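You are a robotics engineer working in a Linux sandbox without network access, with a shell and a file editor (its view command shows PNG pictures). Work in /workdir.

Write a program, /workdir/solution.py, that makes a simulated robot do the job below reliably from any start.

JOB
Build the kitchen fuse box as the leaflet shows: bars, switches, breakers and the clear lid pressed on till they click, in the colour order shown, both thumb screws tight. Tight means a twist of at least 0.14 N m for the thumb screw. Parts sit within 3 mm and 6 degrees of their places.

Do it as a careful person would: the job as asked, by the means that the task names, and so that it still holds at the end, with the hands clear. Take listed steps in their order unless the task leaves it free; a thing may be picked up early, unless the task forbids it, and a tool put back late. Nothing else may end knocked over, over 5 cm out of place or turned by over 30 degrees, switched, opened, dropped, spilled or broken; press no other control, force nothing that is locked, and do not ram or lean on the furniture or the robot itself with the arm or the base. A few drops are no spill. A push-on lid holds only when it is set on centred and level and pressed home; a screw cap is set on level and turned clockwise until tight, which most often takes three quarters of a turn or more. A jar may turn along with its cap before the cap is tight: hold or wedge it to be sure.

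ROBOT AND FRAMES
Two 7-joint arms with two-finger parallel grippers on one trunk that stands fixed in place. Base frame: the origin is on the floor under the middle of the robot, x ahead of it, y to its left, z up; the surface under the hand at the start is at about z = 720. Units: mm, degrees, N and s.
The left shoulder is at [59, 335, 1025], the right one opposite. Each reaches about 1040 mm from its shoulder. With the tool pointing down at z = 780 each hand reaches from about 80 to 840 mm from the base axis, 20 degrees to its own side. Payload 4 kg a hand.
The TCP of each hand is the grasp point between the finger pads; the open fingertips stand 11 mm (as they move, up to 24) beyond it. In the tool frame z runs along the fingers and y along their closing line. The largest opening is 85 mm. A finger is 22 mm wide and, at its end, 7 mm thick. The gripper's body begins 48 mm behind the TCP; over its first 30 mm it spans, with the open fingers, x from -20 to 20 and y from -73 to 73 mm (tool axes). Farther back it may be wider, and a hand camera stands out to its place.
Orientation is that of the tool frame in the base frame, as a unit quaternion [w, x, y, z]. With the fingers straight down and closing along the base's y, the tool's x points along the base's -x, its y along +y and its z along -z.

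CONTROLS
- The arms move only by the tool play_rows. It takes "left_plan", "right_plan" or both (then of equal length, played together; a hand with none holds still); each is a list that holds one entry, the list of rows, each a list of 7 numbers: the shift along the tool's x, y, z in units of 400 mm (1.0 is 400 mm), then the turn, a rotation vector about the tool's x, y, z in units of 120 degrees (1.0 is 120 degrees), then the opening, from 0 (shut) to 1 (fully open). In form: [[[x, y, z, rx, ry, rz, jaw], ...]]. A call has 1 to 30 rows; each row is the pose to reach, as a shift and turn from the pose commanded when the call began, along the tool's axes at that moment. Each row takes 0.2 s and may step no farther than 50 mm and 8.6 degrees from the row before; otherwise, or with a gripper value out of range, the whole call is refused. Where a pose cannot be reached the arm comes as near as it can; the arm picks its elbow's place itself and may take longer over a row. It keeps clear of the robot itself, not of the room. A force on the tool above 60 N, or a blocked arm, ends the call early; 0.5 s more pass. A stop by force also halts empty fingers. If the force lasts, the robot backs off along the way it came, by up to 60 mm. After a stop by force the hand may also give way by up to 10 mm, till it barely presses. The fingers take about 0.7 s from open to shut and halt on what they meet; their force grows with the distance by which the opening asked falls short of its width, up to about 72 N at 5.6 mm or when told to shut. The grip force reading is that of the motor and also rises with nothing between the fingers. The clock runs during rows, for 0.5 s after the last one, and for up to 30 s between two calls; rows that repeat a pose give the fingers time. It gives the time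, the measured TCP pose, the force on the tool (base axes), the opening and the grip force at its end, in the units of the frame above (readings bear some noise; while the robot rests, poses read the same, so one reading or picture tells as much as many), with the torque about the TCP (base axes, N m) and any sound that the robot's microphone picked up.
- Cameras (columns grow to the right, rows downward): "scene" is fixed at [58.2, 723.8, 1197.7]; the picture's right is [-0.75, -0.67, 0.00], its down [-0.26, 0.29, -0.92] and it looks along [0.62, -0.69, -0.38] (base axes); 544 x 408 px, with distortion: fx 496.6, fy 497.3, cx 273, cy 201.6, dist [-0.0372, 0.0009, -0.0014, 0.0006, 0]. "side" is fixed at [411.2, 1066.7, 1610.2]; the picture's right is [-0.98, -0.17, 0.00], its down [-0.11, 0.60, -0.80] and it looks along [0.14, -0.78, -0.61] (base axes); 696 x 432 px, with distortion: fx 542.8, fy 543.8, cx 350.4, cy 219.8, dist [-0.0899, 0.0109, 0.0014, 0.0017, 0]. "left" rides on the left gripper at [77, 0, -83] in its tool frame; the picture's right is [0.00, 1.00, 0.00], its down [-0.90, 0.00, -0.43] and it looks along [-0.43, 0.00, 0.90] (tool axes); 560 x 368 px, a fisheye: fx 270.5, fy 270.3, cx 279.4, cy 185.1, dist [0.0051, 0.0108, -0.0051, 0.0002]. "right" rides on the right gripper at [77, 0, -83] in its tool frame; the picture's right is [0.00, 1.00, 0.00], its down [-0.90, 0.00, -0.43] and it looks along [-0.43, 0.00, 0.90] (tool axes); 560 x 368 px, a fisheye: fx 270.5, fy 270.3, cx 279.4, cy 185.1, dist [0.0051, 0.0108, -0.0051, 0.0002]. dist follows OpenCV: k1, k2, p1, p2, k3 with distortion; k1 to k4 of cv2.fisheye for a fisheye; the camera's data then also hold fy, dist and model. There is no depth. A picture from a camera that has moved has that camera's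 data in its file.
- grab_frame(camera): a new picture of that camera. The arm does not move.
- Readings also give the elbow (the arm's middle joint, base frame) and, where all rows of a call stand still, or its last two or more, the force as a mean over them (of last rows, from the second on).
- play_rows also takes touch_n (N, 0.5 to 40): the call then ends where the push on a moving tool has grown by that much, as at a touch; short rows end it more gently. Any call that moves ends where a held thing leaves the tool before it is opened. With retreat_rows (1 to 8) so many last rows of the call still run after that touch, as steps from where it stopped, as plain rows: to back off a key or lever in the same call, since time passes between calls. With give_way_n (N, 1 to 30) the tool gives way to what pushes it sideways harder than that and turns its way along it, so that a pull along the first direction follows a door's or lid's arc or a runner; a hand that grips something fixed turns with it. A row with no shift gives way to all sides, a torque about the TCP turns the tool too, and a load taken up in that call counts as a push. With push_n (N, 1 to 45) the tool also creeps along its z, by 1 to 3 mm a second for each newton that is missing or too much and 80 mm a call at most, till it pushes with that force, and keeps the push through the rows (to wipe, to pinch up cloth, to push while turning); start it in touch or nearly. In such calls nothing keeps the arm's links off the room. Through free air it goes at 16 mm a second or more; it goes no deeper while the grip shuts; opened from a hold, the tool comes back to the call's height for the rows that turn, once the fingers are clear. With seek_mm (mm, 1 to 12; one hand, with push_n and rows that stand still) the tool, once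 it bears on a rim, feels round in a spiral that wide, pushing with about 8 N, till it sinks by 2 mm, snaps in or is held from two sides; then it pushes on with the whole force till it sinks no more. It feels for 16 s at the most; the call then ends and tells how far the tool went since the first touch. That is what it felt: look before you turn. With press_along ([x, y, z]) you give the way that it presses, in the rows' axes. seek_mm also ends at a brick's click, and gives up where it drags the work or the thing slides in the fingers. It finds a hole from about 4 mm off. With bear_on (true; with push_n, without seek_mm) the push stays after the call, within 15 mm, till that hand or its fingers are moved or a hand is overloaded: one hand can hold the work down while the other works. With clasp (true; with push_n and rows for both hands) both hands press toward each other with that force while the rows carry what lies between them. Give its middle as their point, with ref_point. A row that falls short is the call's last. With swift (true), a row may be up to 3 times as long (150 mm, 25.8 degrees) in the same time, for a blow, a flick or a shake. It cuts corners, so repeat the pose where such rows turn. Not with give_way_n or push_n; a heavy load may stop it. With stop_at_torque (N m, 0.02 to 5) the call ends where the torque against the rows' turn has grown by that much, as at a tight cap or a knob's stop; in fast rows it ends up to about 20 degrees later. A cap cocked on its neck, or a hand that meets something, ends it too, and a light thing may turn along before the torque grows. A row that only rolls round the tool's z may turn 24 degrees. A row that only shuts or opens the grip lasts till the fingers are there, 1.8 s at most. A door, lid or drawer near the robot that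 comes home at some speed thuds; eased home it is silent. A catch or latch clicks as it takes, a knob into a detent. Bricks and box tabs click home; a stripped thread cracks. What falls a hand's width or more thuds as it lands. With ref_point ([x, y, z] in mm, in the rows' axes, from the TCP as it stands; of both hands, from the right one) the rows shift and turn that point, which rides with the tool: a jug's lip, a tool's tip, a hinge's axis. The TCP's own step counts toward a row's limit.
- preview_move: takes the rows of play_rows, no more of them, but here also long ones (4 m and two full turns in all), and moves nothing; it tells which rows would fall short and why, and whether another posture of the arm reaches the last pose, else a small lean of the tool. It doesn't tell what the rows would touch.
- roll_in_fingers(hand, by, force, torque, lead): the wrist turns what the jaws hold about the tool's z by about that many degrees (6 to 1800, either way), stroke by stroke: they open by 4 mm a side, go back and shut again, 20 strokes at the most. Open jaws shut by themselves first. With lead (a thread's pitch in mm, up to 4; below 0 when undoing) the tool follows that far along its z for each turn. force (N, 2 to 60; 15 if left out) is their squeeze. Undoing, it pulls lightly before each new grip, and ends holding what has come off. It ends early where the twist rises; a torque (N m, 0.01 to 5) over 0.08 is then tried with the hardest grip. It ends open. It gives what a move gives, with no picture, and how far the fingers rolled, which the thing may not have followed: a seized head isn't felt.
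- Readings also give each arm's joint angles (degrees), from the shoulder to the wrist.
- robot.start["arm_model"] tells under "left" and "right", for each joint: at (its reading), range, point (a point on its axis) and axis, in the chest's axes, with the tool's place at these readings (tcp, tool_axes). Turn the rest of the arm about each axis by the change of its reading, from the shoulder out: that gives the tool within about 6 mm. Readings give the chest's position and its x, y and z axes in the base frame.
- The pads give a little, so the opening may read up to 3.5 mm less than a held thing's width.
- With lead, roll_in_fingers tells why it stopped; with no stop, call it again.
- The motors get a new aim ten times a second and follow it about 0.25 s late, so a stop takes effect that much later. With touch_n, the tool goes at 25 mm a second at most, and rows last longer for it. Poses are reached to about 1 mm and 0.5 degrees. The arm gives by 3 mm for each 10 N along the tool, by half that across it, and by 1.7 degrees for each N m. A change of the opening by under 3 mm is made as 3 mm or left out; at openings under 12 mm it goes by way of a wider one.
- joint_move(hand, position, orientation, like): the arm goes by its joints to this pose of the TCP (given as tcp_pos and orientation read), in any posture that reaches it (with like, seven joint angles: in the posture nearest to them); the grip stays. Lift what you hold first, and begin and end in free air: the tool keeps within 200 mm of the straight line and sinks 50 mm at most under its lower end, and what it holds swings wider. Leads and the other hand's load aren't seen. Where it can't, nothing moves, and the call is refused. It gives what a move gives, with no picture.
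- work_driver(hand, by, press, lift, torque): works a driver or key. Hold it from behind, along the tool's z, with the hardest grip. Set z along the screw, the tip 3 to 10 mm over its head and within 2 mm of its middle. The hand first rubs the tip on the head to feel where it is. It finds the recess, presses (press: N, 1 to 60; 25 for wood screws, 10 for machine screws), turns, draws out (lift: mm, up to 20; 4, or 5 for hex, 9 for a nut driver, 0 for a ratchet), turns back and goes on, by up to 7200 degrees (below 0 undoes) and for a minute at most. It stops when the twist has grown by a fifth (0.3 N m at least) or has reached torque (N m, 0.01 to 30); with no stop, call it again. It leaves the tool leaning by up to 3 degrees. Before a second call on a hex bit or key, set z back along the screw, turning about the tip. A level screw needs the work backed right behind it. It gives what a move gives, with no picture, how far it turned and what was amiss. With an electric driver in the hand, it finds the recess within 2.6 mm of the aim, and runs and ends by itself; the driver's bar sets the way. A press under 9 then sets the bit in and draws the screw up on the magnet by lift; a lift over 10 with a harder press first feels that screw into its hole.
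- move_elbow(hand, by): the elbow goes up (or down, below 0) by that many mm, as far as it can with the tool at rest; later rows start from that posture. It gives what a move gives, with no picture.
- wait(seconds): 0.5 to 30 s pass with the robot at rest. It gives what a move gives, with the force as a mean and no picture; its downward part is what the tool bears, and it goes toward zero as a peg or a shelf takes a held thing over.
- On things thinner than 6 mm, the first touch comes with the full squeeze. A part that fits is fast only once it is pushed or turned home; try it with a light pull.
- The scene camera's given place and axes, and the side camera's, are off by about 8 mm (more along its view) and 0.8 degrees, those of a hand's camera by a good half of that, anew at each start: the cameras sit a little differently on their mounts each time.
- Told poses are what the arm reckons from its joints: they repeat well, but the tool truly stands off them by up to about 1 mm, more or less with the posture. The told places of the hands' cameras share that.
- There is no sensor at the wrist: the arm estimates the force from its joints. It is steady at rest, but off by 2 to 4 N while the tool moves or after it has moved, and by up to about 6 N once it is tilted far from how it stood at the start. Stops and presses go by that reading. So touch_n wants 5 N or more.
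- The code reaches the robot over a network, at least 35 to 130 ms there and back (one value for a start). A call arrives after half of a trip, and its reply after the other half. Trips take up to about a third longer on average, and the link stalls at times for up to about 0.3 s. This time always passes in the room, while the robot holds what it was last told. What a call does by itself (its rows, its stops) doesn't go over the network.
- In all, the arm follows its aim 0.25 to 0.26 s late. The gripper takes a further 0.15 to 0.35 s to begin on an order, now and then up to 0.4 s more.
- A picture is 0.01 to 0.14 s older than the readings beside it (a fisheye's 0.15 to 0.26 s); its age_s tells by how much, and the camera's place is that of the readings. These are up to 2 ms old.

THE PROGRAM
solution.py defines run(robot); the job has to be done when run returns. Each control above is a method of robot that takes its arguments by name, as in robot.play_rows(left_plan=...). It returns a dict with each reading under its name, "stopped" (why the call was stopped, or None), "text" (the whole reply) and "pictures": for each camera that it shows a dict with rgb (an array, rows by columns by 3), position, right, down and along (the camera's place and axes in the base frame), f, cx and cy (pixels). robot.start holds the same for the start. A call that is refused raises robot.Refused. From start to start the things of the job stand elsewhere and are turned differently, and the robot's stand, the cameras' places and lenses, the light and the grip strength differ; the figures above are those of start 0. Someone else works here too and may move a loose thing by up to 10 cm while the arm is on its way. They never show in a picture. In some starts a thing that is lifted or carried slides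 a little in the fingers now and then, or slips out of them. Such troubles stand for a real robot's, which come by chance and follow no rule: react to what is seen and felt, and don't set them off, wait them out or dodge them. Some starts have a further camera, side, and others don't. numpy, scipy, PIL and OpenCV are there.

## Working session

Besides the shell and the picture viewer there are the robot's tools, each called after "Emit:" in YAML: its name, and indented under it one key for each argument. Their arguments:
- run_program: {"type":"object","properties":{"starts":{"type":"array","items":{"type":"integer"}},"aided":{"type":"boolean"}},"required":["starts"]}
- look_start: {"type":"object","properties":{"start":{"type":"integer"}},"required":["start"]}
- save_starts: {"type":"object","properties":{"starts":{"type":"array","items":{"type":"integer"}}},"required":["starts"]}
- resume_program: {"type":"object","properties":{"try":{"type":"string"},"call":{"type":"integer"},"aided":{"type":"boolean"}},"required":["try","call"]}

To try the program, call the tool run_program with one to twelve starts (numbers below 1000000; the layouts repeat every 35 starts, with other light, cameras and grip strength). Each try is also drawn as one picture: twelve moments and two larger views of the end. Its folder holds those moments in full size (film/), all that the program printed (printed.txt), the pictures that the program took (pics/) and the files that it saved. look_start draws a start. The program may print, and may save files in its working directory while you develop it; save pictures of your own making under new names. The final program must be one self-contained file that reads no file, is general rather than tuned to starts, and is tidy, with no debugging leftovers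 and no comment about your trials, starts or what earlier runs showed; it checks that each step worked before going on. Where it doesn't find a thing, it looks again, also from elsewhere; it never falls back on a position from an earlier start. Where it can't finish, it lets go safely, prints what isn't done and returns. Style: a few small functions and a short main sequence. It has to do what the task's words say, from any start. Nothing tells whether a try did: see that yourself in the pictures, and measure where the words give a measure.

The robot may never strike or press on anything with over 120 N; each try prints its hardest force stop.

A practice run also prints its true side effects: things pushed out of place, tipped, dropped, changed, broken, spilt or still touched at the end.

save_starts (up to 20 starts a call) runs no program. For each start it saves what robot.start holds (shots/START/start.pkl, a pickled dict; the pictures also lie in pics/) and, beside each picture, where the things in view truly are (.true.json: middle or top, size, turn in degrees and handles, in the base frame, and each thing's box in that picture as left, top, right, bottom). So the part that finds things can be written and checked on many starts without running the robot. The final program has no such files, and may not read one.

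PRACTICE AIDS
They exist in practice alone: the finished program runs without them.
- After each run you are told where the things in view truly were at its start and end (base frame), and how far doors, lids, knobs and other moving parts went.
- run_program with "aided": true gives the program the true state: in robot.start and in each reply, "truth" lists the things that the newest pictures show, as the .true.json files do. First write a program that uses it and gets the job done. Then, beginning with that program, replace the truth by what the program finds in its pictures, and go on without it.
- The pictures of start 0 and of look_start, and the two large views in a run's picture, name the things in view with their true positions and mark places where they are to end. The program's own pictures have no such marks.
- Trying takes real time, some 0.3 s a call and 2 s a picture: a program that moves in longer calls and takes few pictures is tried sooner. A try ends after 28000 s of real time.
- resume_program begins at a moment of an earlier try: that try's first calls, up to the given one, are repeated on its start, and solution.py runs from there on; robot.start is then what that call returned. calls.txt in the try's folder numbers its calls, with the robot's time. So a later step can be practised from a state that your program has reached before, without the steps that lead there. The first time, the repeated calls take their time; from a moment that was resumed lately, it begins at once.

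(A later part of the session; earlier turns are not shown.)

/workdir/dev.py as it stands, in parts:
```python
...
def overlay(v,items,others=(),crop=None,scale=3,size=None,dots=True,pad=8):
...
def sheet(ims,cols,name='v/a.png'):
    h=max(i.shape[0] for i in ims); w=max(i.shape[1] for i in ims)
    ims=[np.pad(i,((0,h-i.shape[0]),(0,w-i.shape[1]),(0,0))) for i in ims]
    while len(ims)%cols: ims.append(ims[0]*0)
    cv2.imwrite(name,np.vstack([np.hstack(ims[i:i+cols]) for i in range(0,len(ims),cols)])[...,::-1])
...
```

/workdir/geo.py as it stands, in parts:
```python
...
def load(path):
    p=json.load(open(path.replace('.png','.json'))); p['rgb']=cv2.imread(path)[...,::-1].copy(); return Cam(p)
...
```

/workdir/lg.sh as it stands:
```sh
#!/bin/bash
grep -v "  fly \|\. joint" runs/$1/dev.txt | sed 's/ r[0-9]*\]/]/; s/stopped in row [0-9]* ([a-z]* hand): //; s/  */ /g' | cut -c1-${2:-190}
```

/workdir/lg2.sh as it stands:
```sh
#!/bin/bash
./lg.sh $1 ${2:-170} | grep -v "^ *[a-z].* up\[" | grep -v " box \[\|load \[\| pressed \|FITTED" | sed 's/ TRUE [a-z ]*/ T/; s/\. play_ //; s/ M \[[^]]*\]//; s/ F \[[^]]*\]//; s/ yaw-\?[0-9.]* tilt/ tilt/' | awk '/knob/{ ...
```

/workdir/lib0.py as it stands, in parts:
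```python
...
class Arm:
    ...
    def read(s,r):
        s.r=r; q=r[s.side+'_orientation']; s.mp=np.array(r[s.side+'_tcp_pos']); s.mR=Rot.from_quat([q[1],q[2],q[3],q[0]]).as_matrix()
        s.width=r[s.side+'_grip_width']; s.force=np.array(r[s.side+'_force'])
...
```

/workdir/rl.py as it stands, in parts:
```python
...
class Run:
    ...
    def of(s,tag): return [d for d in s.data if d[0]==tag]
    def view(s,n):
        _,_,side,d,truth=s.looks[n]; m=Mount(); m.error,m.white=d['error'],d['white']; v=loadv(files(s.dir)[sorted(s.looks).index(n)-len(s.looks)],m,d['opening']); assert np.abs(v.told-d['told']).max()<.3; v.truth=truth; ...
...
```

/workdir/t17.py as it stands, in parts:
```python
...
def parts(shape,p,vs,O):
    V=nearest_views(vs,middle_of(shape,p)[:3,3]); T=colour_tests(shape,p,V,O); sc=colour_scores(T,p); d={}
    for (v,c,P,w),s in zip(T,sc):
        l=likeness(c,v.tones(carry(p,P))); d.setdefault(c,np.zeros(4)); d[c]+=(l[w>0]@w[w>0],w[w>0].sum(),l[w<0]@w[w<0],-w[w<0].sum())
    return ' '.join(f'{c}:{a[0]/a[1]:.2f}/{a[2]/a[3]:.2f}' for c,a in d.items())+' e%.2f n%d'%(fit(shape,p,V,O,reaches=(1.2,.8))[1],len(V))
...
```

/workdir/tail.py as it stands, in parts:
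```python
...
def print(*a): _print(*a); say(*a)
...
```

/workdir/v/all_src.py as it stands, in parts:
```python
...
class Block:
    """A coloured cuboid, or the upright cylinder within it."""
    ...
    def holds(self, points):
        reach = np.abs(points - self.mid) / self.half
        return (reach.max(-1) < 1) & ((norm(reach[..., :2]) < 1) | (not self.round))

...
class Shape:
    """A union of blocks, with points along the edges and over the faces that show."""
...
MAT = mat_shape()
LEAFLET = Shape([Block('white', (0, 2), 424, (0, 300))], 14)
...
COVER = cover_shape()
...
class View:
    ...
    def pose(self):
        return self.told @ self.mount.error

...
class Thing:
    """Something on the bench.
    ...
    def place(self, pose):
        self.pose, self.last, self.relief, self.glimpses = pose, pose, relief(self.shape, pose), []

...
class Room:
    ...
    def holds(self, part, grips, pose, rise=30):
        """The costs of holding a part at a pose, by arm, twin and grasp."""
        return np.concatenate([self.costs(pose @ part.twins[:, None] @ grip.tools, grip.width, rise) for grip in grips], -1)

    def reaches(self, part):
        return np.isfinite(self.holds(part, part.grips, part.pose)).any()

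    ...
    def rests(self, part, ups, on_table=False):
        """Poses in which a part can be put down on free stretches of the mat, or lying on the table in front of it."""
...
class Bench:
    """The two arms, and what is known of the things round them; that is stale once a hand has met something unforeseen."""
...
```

```bash
cd /workdir && cat src/k_skills.py src/l_main.py
```

```text
# ---------------------------------------------------------------- handling parts

HOVER, GIVE = 33, 0.72
TAPS = sorted(itertools.product(np.arange(-5, 6), (0, 0.8, -0.8, 1.6, -1.6)), key=lambda tap: np.hypot(tap[0], 2.7 * tap[1]))[:33]
SLIDES = np.array(sorted(itertools.product(range(-10, 11), [0], range(-10, 11), [0], np.linspace(-12, 12, 17), [0]), key=np.linalg.norm))
THREAD_PITCH, STROKE, STALL_TWIST, SQUEEZE = 0.8, 8, 0.3, 33
QUARTER_OVER = shift(GROMMET.centre) @ turn(X, 90) @ shift(-GROMMET.centre)


def need_room(bench, arm, part, tool, width):
    nearby = np.array([shift(x, y, 2) @ tool for x, y in itertools.product((-2, 0, 2), repeat=2)])
    if np.isinf(Room([arm], bench.things(part), TIGHT).costs(nearby, round(width), 0)).all():
        raise Trouble(f'the hand has no room with the {part.name}')


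def lower(arm, tool, height=0, **options):
    """Feels its way down to a height over a tool pose; returns how far short of that it met something."""
    column = arm.column(tool, arm.pose[2, 3] - tool[2, 3], height, along_pads=not arm.load)
    arm.move(column[0], still=1, **options)
    arm.move(*column[1:], step=5, touch_n=8)
    return arm.pose[2, 3] - column[-1, 2, 3]


def withdraw(arm):
    arm.move(*arm.column(arm.pose, 0, 30, along_pads=True)[1:], step=10)


def grasp_on(arm, part, grip):
    """Shuts the fingers on a part; where it is not as wide as expected, lets go and backs off."""
    arm.move(jaw=0, still=1)
    if abs(arm.width - grip.width) > grip.leeway:
        crosswise = part.shape is GROMMET and abs(arm.width + grip.width - np.ptp(GROMMET.corners, 0)[1:].sum()) < 1.5
        arm.move(jaw=grip.width + PLAY, still=1)
        withdraw(arm)
        if not crosswise:
            part.misses[grip.width] += 1
            part.lose('was not grasped as planned')
        part.place(laid_flat(GROMMET, part.pose @ QUARTER_OVER))
        part.tumbled = True
        raise Trouble('the grommet lies a quarter turn from how it seemed')


def pick(bench, part, hop):
    """Grasps a part where the hand's camera shows it, and lifts it."""
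    arm, grasp = hop.arm, inv(part.pose) @ hop.start @ hop.grasp
    bench.travel(arm, shift(0, 0, 45) @ part.pose @ grasp)
    bench.sight(part, arm.look(), [part.pose])
    tool = part.pose @ grasp
    need_room(bench, arm, part, tool, hop.grip.width)
    if lower(arm, tool, jaw=hop.grip.width + PLAY) > 3:
        bench.stale = True
        part.misses[hop.grip.width] += 1
        withdraw(arm)
        part.lose('is not free for the fingers')
    miss = (inv(tool) @ arm.pose)[:3, 3]
    grasp_on(arm, part, hop.grip)
    arm.load, arm.held, arm.grip, part.handled = part, shift(-miss * (1, 0, 1)) @ inv(hop.grasp), float(arm.width), True
    withdraw(arm)


def let_go(arm):
    arm.unload()
    arm.move(jaw=arm.grip + PLAY, still=1)
    withdraw(arm)


def look_at_load(arm):
    """Takes a picture and corrects by it how the load sits in the fingers, where it may have slid."""
    view, shape = arm.look(), arm.load.shape
    pads = view.tool @ shift(0, 0, fingertip(arm.grip) - 10)
    poses = twisted(view.tool @ arm.held, pads, SLIDES)
    pose = poses[(edge_marks(view, shape, poses) - 0.03 * norm(SLIDES * (1, 1, 1, 1, 0.5, 1))).argmax()]
    arm.held = inv(view.tool) @ fit(shape, pose, [view], (), (0.6, 0.6, 0.6, 0.5, 0.8, 0.5), pads, (2, 1.2, 0.8), STEADY)[0]
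    return view


def put_down(bench, arm, target):
    """Sets the load down on the bench; a screw, which may roll, is then to be looked for."""
    part = arm.load
    bench.travel(arm, shift(0, 0, HOVER) @ target @ inv(arm.held))
    look_at_load(arm)
    need_room(bench, arm, part, target @ inv(arm.held), arm.grip)
    if lower(arm, target @ inv(arm.held)) > 8:
        bench.stale = True
        raise Trouble(f'something is in the way of the {part.name}')
    let_go(arm)
    part.place(laid_flat(part.shape, part.pose))
    part.sure, part.tumbled = part.shape is not SCREW, True


def set_aside(bench, arm):
    """Puts the load down somewhere else: on a steady side if the grasp allows, else as it is held, and at the worst on the spot."""
    part, room, now = arm.load, Room([arm], bench.things()), arm.pose @ arm.held
    for ups, on_table in itertools.product((part.steady_ups, [now[2, :3]]), (False, True)):
        rests = np.array([rest @ twin for rest in room.rests(part, ups, on_table) for twin in part.twins]).reshape(-1, 4, 4)
        costs = room.costs(rests @ inv(arm.held), round(arm.grip))[0] + 3 * (norm((rests - now)[:, :2, 3]) < 60)
        if np.isfinite(costs).any():
            put_down(bench, arm, rests[costs.argmin()])
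            part.sure = False
            return
    lower(arm, shift(0, 0, TABLE - carry(now, part.shape.corners)[:, 2].min()) @ arm.pose)
    let_go(arm)
    part.lose('had to be let go where it was')


def tell_way_up(bench, grommet):
    """Looks along a standing grommet: the corners of its core lie high between those of the flanges if the groove is below."""
    over = QUARTER_OVER @ QUARTER_OVER
    grommet.place(grommet.pose if grommet.pose[2, 2] > 0 else grommet.pose @ over)
    tools = grommet.pose @ grommet.twins @ turn(Z, 90) @ shift(35, 0, 55) @ DOWN
    costs = Room(bench.arms, []).costs(tools, FULL_OPENING)
    arm, side = np.unravel_index(costs.argmin(), costs.shape)
    bench.travel(bench.arms[arm], tools[side])
    view = bench.arms[arm].look()
    bench.sight(grommet, view, [grommet.pose])
    middle = middle_of(GROMMET, grommet.pose)
    near = np.sign((view.pose - middle)[:3, 3] @ middle[:3, 1])
    corners = [block.mid * X + block.half * (0, end * near, up) for end, up in ((1, -1), (1, 1), (-1, 1)) for block in GROMMET.blocks]
    gaps, _, slopes = trace(view, carry(middle, np.array(corners)), np.tile(middle[:3, 0], (9, 1)), 2.5)
    rises = (gaps / slopes[:, 2]).reshape(3, 3) @ (-0.5, -0.5, 1)
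    grommet.place(grommet.pose if np.median(rises) > 0 else grommet.pose @ over)
    grommet.tumbled = False


def aim(bench, arm, seat):
    """The tool pose that brings the load on to its seat, by one picture of both."""
    view = look_at_load(arm)
    return bench.box_in(view, (arm.load.shape, view.tool @ arm.held)) @ seat @ inv(arm.held)


def feel_in(arm, tool, release):
    """Lowers the load on to its seat, tapping round the aim, mostly along the pads, until it is in its guides."""
    height, across = arm.pose[2, 3] - tool[2, 3], unit(tool[:3, 1] * (1, 1, 0))
    for along, aside in TAPS:
        spot = shift(along * np.cross(across, Z) + aside * across) @ tool
        arm.move(shift(0, 0, height - arm.pose[2, 3] + tool[2, 3]) @ arm.pose, shift(0, 0, height) @ spot)
        arm.move(shift(0, 0, release - 1) @ spot, step=3, touch_n=6)
        height = arm.pose[2, 3] - tool[2, 3]
        if height < arm.load.entry:
            return height
        height = max(height + 2, arm.load.entry + 4)
    raise Trouble(f'the {arm.load.name} does not go in')


def press_home(arm):
    """Presses the load down, harder each time, until it clicks, then eases off; the push leans back as the arm's own leans out."""
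    way = unit(0.2 * unit((arm.kinematics.shoulder - arm.pose[:3, 3]) * (1, 1, 0)) - Z)
    for force in (25, 35, 45, 45):
        arm.move(still=8, push_n=force, press_along=(way @ arm.pose[:3, :3]).tolist())
        if arm.snapped:
            break
    arm.move(shift(GIVE * min(arm.force @ way, 0) * way) @ arm.pose)
    if not arm.snapped:
        raise Trouble(f'the {arm.load.name} does not click')


def insert(bench, arm, target):
    """Puts the load in its place in the box and lets go."""
    part, seat, arm.snapped = arm.load, inv(bench.base.pose) @ target, False
    release, seat[2, 3] = seat[2, 3] - part.seat[2, 3], part.seat[2, 3]
    bench.travel(arm, shift(0, part.sidestep, HOVER) @ bench.base.pose @ seat @ inv(arm.held))
    tool = aim(bench, arm, seat)
    need_room(bench, arm, part, shift(0, 0, release) @ bench.base.pose @ seat @ inv(arm.held), arm.grip)
    lower(arm, shift(0, part.sidestep, 0) @ tool, HOVER)
    arm.move(still=2)
    left = feel_in(arm, aim(bench, arm, seat), release) - release
    if part.snaps:
        press_home(arm)
    elif left > 1.5:
        arm.move(shift(0, 0, -left) @ arm.pose, step=3, touch_n=12)
    let_go(arm)
    part.sure = False
    bench.travel(arm, arm.pose)
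    if not part.snaps:
        check(bench, arm, part)
    elif arm.snapped:
        part.fit_in(bench.base.pose)
    else:
        part.lose('has popped out again')


def check(bench, arm, part):
    """Looks at a part that has just been put in."""
    view = arm.look()
    box = bench.box_in(view)
    bench.sight(part, view, [box @ part.seat, part.pose], (1.5, 1.5, 2, 2, 2, 2), 0.5)
    sunk = max((box @ part.seat - part.pose)[2, 3], 0)
    part.place(shift(0, 0, sunk) @ bench.base.pose @ inv(box) @ part.pose)
    part.sure = True


def turn_knob(arm, stroke, width):
    """Turns a knob on, stroke by stroke; tells whether it came to stall the fingers again and again.

    The squeeze is kept where the fingers would slip before the thread is strained.
    The arm's torque reading is rough, so a stall counts only among others, and the less the earlier it comes.
    """
    bite, stalls = 6, 0
    for count in range(50):
        arm.move(arm.pose, *stroke[1:], jaw=width - bite, stop_at_torque=STALL_TWIST, swift=True)
        gripped, done = arm.width > width - 3, norm(apart(stroke, arm.pose)[:, 3:]).argmin()
        stalls = stalls + 1 if 'torque' in arm.stopped else max(stalls - 0.5, 0)
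        bite = np.clip(bite + (SQUEEZE - arm.squeeze) / 10, 3, 7.7)
        arm.move(arm.pose, *stroke[:max(done, 1)][::-1], jaw=width + PLAY + 2, swift=True)
        if not gripped or stalls >= max(5, 28 - count):
            return gripped
    return False


def tighten(bench, screw):
    """Turns a screw that stands in its hole down until it puts up twice the twist that is asked for."""
    grip, count = screw.grips[0], len(screw.twins)
    costs = bench.room(screw).holds(screw, [grip], bench.base.pose @ screw.seat, 40)
    costs = np.max([np.roll(costs, k, 1) for k in range(STROKE)], 0) + grip.costs
    if not np.isfinite(costs).any():
        raise Trouble('there is no room to turn the screw')
    arm, twin, grasp = np.unravel_index(costs.argmin(), costs.shape)
    arm, angles = bench.arms[arm], (twin - np.arange(STROKE)) * 360 / count
    stroke = np.array([shift(0, 0, THREAD_PITCH * (angle - angles[-1]) / 360) @ screw.seat @ turn(Z, angle) @ grip.tools[grasp] for angle in angles])
    bench.travel(arm, shift(0, 0, 45) @ bench.base.pose @ stroke[0], *bench.base.pose @ stroke)
    stroke = bench.box_in(arm.look()) @ stroke
    tight = lower(arm, stroke[0], jaw=grip.width + PLAY + 2) < 3 and turn_knob(arm, stroke, grip.width)
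    withdraw(arm)
    if not tight:
        screw.lose('does not get tight')
    screw.fit_in(bench.base.pose)


# ---------------------------------------------------------------- the job

def next_hop(bench, part):
    """Which part to move next for this one's sake, and how: itself, or one that is or will be in the way."""
    box, room = bench.base.pose, bench.room(part)
    others = sorted((other for other in bench.loose() if other is not part and other.pose is not None), key=lambda other: norm(other.middle - part.middle))
    for other in others if part.shape is COVER else ():
        x, y, _ = carry(inv(box), other.middle[None])[0]
        if x > BASE.high[0] and abs(y) < BASE.high[1] + 40 and (hop := hop_aside(bench.room(other, margins=TIGHT), other, box[:3, 3])):
            return other, hop
    seats = [shift(0, 0, height) @ box @ part.seat for height in part.releases]
    if hop := hop_towards(room, part, part.shape is GROMMET and part.tumbled and room.rests(part, [Z]) or seats):
        return part, hop
    near = [] if room.reaches(part) else [other for other in others if norm(other.middle - part.middle) < 170]
    for count, other in enumerate(near, 1):
        if bench.room(part, *near[:count]).reaches(part) and (hop := hop_aside(bench.room(other), other, part.middle)):
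            return other, hop
    if hop := hop_aside(bench.room(part, margins=TIGHT), part, part.middle):
        return part, hop
    part.lose('cannot be grasped')


def advance(bench, part):
    """Takes the next step towards fitting a part."""
    for arm in bench.arms:
        if arm.load:
            return set_aside(bench, arm)
    if bench.stale:
        return bench.look_over()
    if not part.sure:
        return bench.search(part)
    seat = bench.base.pose @ part.seat
    distance, angle = part.offset(seat)
    if angle < 6 and distance < 3 and not part.snaps and part.shape is not SCREW:
        return part.fit_in(bench.base.pose)
    if part.shape is SCREW and distance < part.entry and angle < 15:
        return tighten(bench, part)
    if part.shape is GROMMET and part.tumbled and abs(part.pose[2, 2]) > 0.9:
        return tell_way_up(bench, part)
    mover, hop = next_hop(bench, part)
    if not mover.sure:
        return bench.search(mover)
    pick(bench, mover, hop)
    (insert if norm((hop.target - seat)[:2, 3]) < 1 else put_down)(bench, hop.arm, hop.target)


def attempt(robot, step, *arguments):
    """Takes a step and tells whether it went well; what went wrong is left to the next step to put right."""
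    try:
        step(*arguments)
    except (Trouble, robot.Refused) as trouble:
        print(f'Trouble: {trouble}')
        return False
    return True


def fit_part(robot, bench, part):
    """Keeps at one part until it is in or has given too much trouble."""
    patience = 36
    while patience > 0 and not part.fitted:
        patience -= 1 if attempt(robot, advance, bench, part) else 3
    return part.fitted


def run(robot):
    bench = Bench(robot)
    if attempt(robot, bench.survey) or attempt(robot, bench.survey):
        for part in bench.parts:
            if not fit_part(robot, bench, part):
                break
    for arm in bench.arms:
        if arm.load:
            attempt(robot, set_aside, bench, arm)
        attempt(robot, bench.park, arm)
    print('Not done: ' + ', '.join(part.name for part in bench.loose()) if bench.loose() else 'The fuse box is built.')
```

```bash
cd /workdir && ls runs/023_start74 runs/023_start74/film; cat t49.py; cat rl.py; ./lg2.sh 023_start74 | head -30 | cut -c1-200
```

```text
runs/023_start74:
calls.txt
dev.txt
film
film.png
log.pkl
pics
printed.txt
solution.py
start.pkl

runs/023_start74/film:
00_0s.png
01_23s.png
02_42s.png
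03_66s.png
04_82s.png
05_109s.png
06_131s.png
07_156s.png
08_219s.png
09_281s.png
10_331s.png
11_379s.png
exec(open('rl.py').read())
class Rb:
    def __init__(s,k): s.start=pickle.load(open(f'shots/{k}/start.pkl','rb'))
def bench_of(K):
    b=Bench(Rb(K)); box,poses=pickle.load(open(f'v/det{K}.pkl','rb')); box=shift(box[0,3],box[1,3],732)
    b.mat.place(box); b.base.place(box); b.scenery=[Thing('leaflet',LEAFLET,poses[-2]),Thing('s',SURROUNDINGS,box)]
    for p,pose in zip(b.parts,poses): p.place(laid_flat(p.shape,pose))
    return b
if __name__=='__main__':
  for K in map(int,sys.argv[1:]):
    b=bench_of(K)
    for p in b.parts[:15]: p.fit_in(b.base.pose)
    for p in b.parts[16:18]:
        if p.middle[0]<790: continue
        room=b.room(p,margins=TIGHT); t=time.time()
        print(K,p.middle-b.base.pose[:3,3],'axis',p.pose[:3,2],'square' if room.reaches(p) else '')
        for g in room.pinches(p):
            if len(g.tools):
                T=p.pose@g.tools[0]; tip=fingertip(g.width); c=room.costs(T[None],g.width,10).min()
                print(f'    w{g.width} cost {g.costs[0]:.1f}+{c:.1f} z',T[:3,2],'y',T[:3,1],'tips',(carry(T,np.array([(0,s*g.width/2,tip) for s in BOTH]))-middle_of(SCREW,p.pose)[:3,3]).round(1).tolist())
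exec(open('/workdir/dev.py').read())
SH={'grommet':GROMMET,'thumb screw':SCREW,'cover':COVER,'clear lid':LID,'busbar':BUSBAR,'blue bar':bar_shape('blue'),'green bar':bar_shape('green'),**{k:module_shape(*v) for k,v in KIND.items()}}
NAMES=['grommet']*3+['blue bar','green bar','busbar']+[r[0] for r in RAIL]+['cover','thumb screw','thumb screw','clear lid']
class Run:
    def __init__(s,name):
        s.dir=glob.glob(f'/workdir/runs/{name}')[0]; s.log,s.data=pickle.load(open(s.dir+'/log.pkl','rb')); s.looks={d[1]:d for d in s.data if d[0]=='look'}
    def of(s,tag): return [d for d in s.data if d[0]==tag]
    def view(s,n):
        _,_,side,d,truth=s.looks[n]; m=Mount(); m.error,m.white=d['error'],d['white']; v=loadv(files(s.dir)[sorted(s.looks).index(n)-len(s.looks)],m,d['opening']); assert np.abs(v.told-d['told']).max()<.3; v.truth=truth; v.n=n; v.side=side; return v
def state_things(st,but=()):
    loads=[a['load'] for a in st['arms']]
    return [(BASE,st['box'])]+[(SH[NAMES[i]],p[0]) for i,p in enumerate(st['parts']) if p[0] is not None and i not in but and i not in loads]
[107 t187] calibrated [707.4 9.4 732. 0. 0. 0.1] 0.59 [(array([-1.4, -2.4, -1.9, -0. , 0.3, 0.2]), array([104.4, 96.9, 86.5], dtype=float32)), (array([-2.9, -1.9, 1.9, 0.
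[107 t187] stock True [('leaflet', array([946.7, 21.7, 853.2])), ('clutter', array([707.4, 9.4, 732. ])), ('cloth', array([ 615. , -543. , 782.5]))] 
[107 t187] HOP thumb screw [821.1 43.8 732.3] up[ 0.9 -0.4 -0.1] yaw-163 left w21 lean 24>32 cost 6.6 to [576. 192. 741.9] up [ 0.9 -0.5 0. ]
[107 t187] search thumb screw [821.1 43.8 732.3] up[ 0.9 -0.4 -0.1] yaw-163
[128 t253] found [821.3 43.8 731.4] up[ 0.8 -0.6 -0. ] yaw-160 0.53 T[-229.3 -13.8 11.6] tilt0
[128 t253] HOP thumb screw [821.3 43.8 731.4] up[ 0.8 -0.6 -0. ] yaw-160 left w21 lean 23>21 cost 6.1 to [576. 192. 741.9] up [ 0.9 -0.5 0. ]
[131 t266] sight thumb screw [-0.5 0.5 -0. 0. 0. 0.2] [0.55, 0.55] T[-228.8 -14.3 11.6] tilt0
[143 t286] lower short 1.2
[145 t288] HOP cover [707.4 291.6 748.5] up[ 0. -0. 1.] yaw90 left w12 lean 30>30 cost 5.6 to [707.4 9.4 789. ] up [0. 0. 1.]
[149 t293] sight cover [ 0.9 0.8 0.9 -0.1 -0.1 0. ] [0.47, 0.47] T[-1.2 0.6 -0.5] tilt0
[153 t300] [753.2 311.6 813.2] the held thing left the tool
[153 t300] Trouble: the cover has slipped out of the fingers
[153 t300] search cover [707.8 292.2 779.4] up[ 0. -0. 1.] yaw90
[179 t347] found [712.3 291.8 748.5] up[ 0. -0. 1.] yaw90 0.50 T[-0.3 1.2 0.5] tilt0
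[179 t347] HOP cover [712.3 291.8 748.5] up[ 0. -0. 1.] yaw90 left w12 lean 30>30 cost 5.7 to [707.4 9.4 789. ] up [0. 0. 1.]
[182 t353] Trouble: the cover is not where it was
[182 t353] search cover [712.3 291.8 748.5] up[ 0. -0. 1.] yaw90
[196 t378] found [731.4 317.7 748.7] up[-0.1 -0. 1. ] yaw90 0.54 T[-0.4 1.3 -0.7] tilt5
[196 t378] Traceback (most recent call last):
 File "solution.py", line 1828, in run
 try: _run(R)
 ~~~~^^^
 File "solution.py", line 1724, in run
 if not fit_part(robot, bench, part):
 ~~~~~~~~^^^^^^^^^^^^^^^^^^^^
 File "solution.py", line 1824, in fit_part
 while left>0 and not p.fitted: left-=1 if attempt(robot,advance,b,p) else 4
 ~~~~~~~^^^^^^^^^^^^^^^^^^^
 File "solution.py", line 1705, in attempt
 step(*arguments)
```

View /workdir/runs/023_start74/film.png

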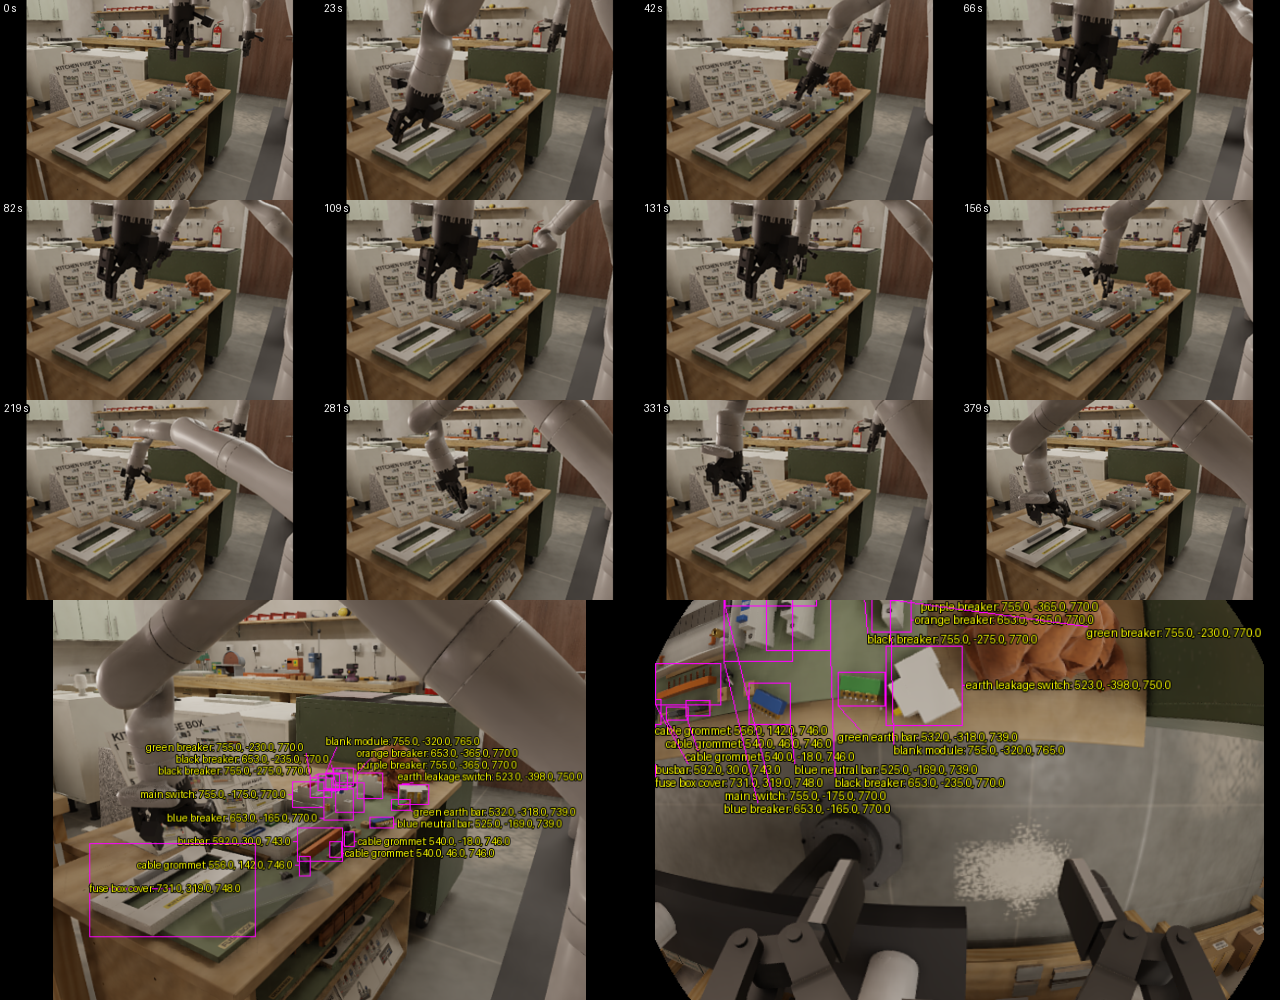

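```bash
cd /workdir && cat dev.py; cat t48.py
```

```text
import os,glob,json,pickle,sys,time
import numpy as np, cv2
def source(): return ''.join(open(f).read() for f in sorted(glob.glob('/workdir/'+os.environ.get('SRC','src')+'/*.py')))
exec(compile(source(),'all_src','exec'),globals())
open('/workdir/v/all_src.py','w').write(source())
def files(run): return [f for f in sorted(glob.glob(f'{run}/pics/*.png'),key=lambda f:int(f.split('/')[-1].split('_')[0])) if '/000_' not in f]
def loadv(f,mount=None,opening=85.2):
    p=json.load(open(f.replace('.png','.json'))); p['rgb']=cv2.imread(f)[...,::-1].copy()
    v=View(p,mount or Mount(),opening); v.name=f; return v
def rundir(s): return glob.glob(f'/workdir/runs/00[6-9]_start{s}')[0]
def truth(s):
    th={}
    for f in glob.glob(f'/workdir/shots/{s}/pics/*.true.json'):
        for t in json.load(open(f))['things']: th[(t['name'],tuple(t['centre']))]=t
    return list(th.values())
def y0of(s): return [t for t in truth(s) if t['name']=='busbar'][0]['centre'][1]-20
def survey(s,cal=True):
    M={k:Mount() for k in('left','right')}
    if cal:
        for k,e in pickle.load(open('/workdir/v/mounts.pkl','rb'))[s].items(): M[k].error=e
    return [loadv(f,M['left' if 'left' in f else 'right']) for f in files(rundir(s))],M
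def overlay(v,items,others=(),crop=None,scale=3,size=None,dots=True,pad=8):
    pts=[]
    for k,(s,T) in enumerate(items):
        keep=seen_edges(v,s,T,[i for j,i in enumerate(items) if j!=k]+list(others))
        P=carry(T,s.edge[keep]); A=s.edge_along[keep]@T[:3,:3].T
        pts.append(np.stack([v.project(P-.5*A),v.project(P+.5*A)],1))
    pts=np.vstack(pts)
    if crop is None:
        q=pts.reshape(-1,2) if len(pts) else np.array([[0,0],[560,368]])
        crop=(*np.maximum(q.min(0)-pad,0).astype(int),*np.minimum(q.max(0)+pad,[560,368]).astype(int))
    x0,y0,x1,y1=crop
    if size: scale=min(size[0]/(x1-x0),size[1]/(y1-y0))
    M=np.array([[scale,0,(0.5-x0)*scale-.5],[0,scale,(0.5-y0)*scale-.5]])
    im=cv2.warpAffine(v.rgb.clip(0,255).astype(np.uint8),M,size or (int((x1-x0)*scale),int((y1-y0)*scale)),flags=cv2.INTER_CUBIC)
    if dots:
        for a,b in pts@M[:,:2].T+M[:,2]: cv2.line(im,tuple((a*16).astype(int)),tuple((b*16).astype(int)),(255,0,255),1,cv2.LINE_AA,4)
    return im
def sheet(ims,cols,name='v/a.png'):
    h=max(i.shape[0] for i in ims); w=max(i.shape[1] for i in ims)
    ims=[np.pad(i,((0,h-i.shape[0]),(0,w-i.shape[1]),(0,0))) for i in ims]
    while len(ims)%cols: ims.append(ims[0]*0)
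    cv2.imwrite(name,np.vstack([np.hstack(ims[i:i+cols]) for i in range(0,len(ims),cols)])[...,::-1])
def label(im,t):
    cv2.putText(im,str(t),(3,14),0,0.5,(255,255,0),1,cv2.LINE_AA); return im
np.set_printoptions(precision=2,suppress=True,linewidth=160)
KIND={'main switch':('red',2),'earth leakage switch':('yellow',2),'purple breaker':('purple',1),'blue breaker':('blue',1),'black breaker':('dark',1),'orange breaker':('orange',1),'green breaker':('green',1),'blank module':('grey',1)}
def ortho(vs,xr,yr,z,res=1.,grid=0,origin=(0,0)):
    u,w=np.meshgrid(np.arange(yr[1],yr[0],-res),np.arange(xr[1],xr[0],-res)); P=np.stack([w+origin[0],u+origin[1],0*u+z],-1)
    best=np.full(u.shape,1e9); out=np.zeros(u.shape+(3,),np.uint8)
    for v in vs:
        px=v.project(P); ok=v.inside(px)&(px[...,1]<232)|v.inside(px)&(np.abs(px[...,0]-280)<60)&(px[...,1]<300); d=norm(P-v.pose[:3,3])+1e4*~ok; m=d<best
        out[m]=cv2.remap(v.rgb,px.astype(np.float32),None,cv2.INTER_CUBIC).clip(0,255)[m]; best=np.minimum(best,d)
    if grid:
        for y in range(int(np.ceil(yr[0]/grid))*grid,yr[1],grid):
            c=int((yr[1]-y)/res); out[::4,c%out.shape[1]]=(255,0,255); cv2.putText(out,str(y),(c+2,12),0,.4,(255,255,0),1)
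        for x in range(int(np.ceil(xr[0]/grid))*grid,xr[1],grid):
            c=int((xr[1]-x)/res); out[c%out.shape[0],::4]=(255,0,255); cv2.putText(out,str(x),(2,c-2),0,.4,(255,255,0),1)
    return out
exec(open('rl.py').read())
r=Run('022_start55'); ims=[]
for d in r.of('sight'):
    if d[1] in (889,920,1235,1321):
        v=r.view(d[1]); pose=d[4][0]; c=v.project(middle_of(SCREW,pose)[:3,3]).astype(int); crop=(c[0]-60,c[1]-50,c[0]+60,c[1]+50)
        ims+=[overlay(v,[(SCREW,pose)],crop=crop,scale=3.5),overlay(v,[(SCREW,pose)],crop=crop,scale=3.5,dots=False)]
        print(d[1],d[2],pose[:3,:4].round(2), v.tool[:3].round(2))
ims=[np.clip((b/255.)**.7*255,0,255).astype(np.uint8) for b in ims]
sheet(ims,4)
```

```bash
cd /workdir && cat > t50.py <<'EOF'
exec(open('rl.py').read())
exec(open('tail.py').read().split('def snap')[0].split('class Logged')[0])
def restore(b,s):
    for p,(pose,p.sure,_,p.fitted,p.tumbled,p.handled,p.last) in zip(b.parts,s['parts']):
        if pose is not None: p.place(pose)
    b.mat.place(s['box']); b.base.place(s['box'])
    b.scenery=[Thing(n,LEAFLET if n=='leaflet' else Shape([Block('',*zip(m-h,m+h)) for m,h in bl],0),pose) for n,bl,pose in s['scenery']]
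    for a,d in zip(b.arms,s['arms']):
        a.mount.error,a.mount.white,a.held,a.grip,a.jaw=d['error'],d['white'],d['held'],d['grip'],d['jaw']; a.load=None if d['load'] is None else b.parts[d['load']]
class Rb:
    def __init__(s,k): s.start=pickle.load(open(f'shots/{k}/start.pkl','rb'))
def bench_at(r,n=None):
    rb=Rb(0); rb.start.update(pickle.load(open(r.dir+'/start.pkl','rb'))); b=Bench(rb)
    st=[d for d in r.of('state') if n is None or d[1]==n][-1]; restore(b,st[3]); return b,b.parts[st[2]]
if __name__=='__main__':
    r=Run('023_start74'); b,p=bench_at(r)
    print(p.name,p.pose.round(2))
    room=b.room(p); print('reaches',room.reaches(p))
    c=room.holds(p,p.grips,p.pose); print(np.isfinite(c).sum((1,2)), c.min())
    seat=b.base.pose@p.seat; e=room.holds(p,p.grips,seat,50); print(np.isfinite(e).sum((1,2)), np.isfinite(e+c).sum((1,2)))
    print(len(room.rests(p,p.steady_ups)),len(room.rests(p,p.steady_ups,True)))
    ims=[]
    for n in sorted(r.looks)[-6:]:
        v=r.view(n); ims.append(overlay(v,[(COVER,p.pose),(MAT,b.base.pose)][:1],crop=(0,0,560,368),scale=1))
    sheet(ims,3)
EOF
OMP_NUM_THREADS=1 python3 t50.py
```

```text
cover [[  1.    0.    0.1 730.3]
 [ -0.    1.    0.1 316.9]
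 [ -0.1  -0.1   1.  732.2]
 [  0.    0.    0.    1. ]]
reaches False
[0 0] inf
[57 44] [0 0]
10 0
```

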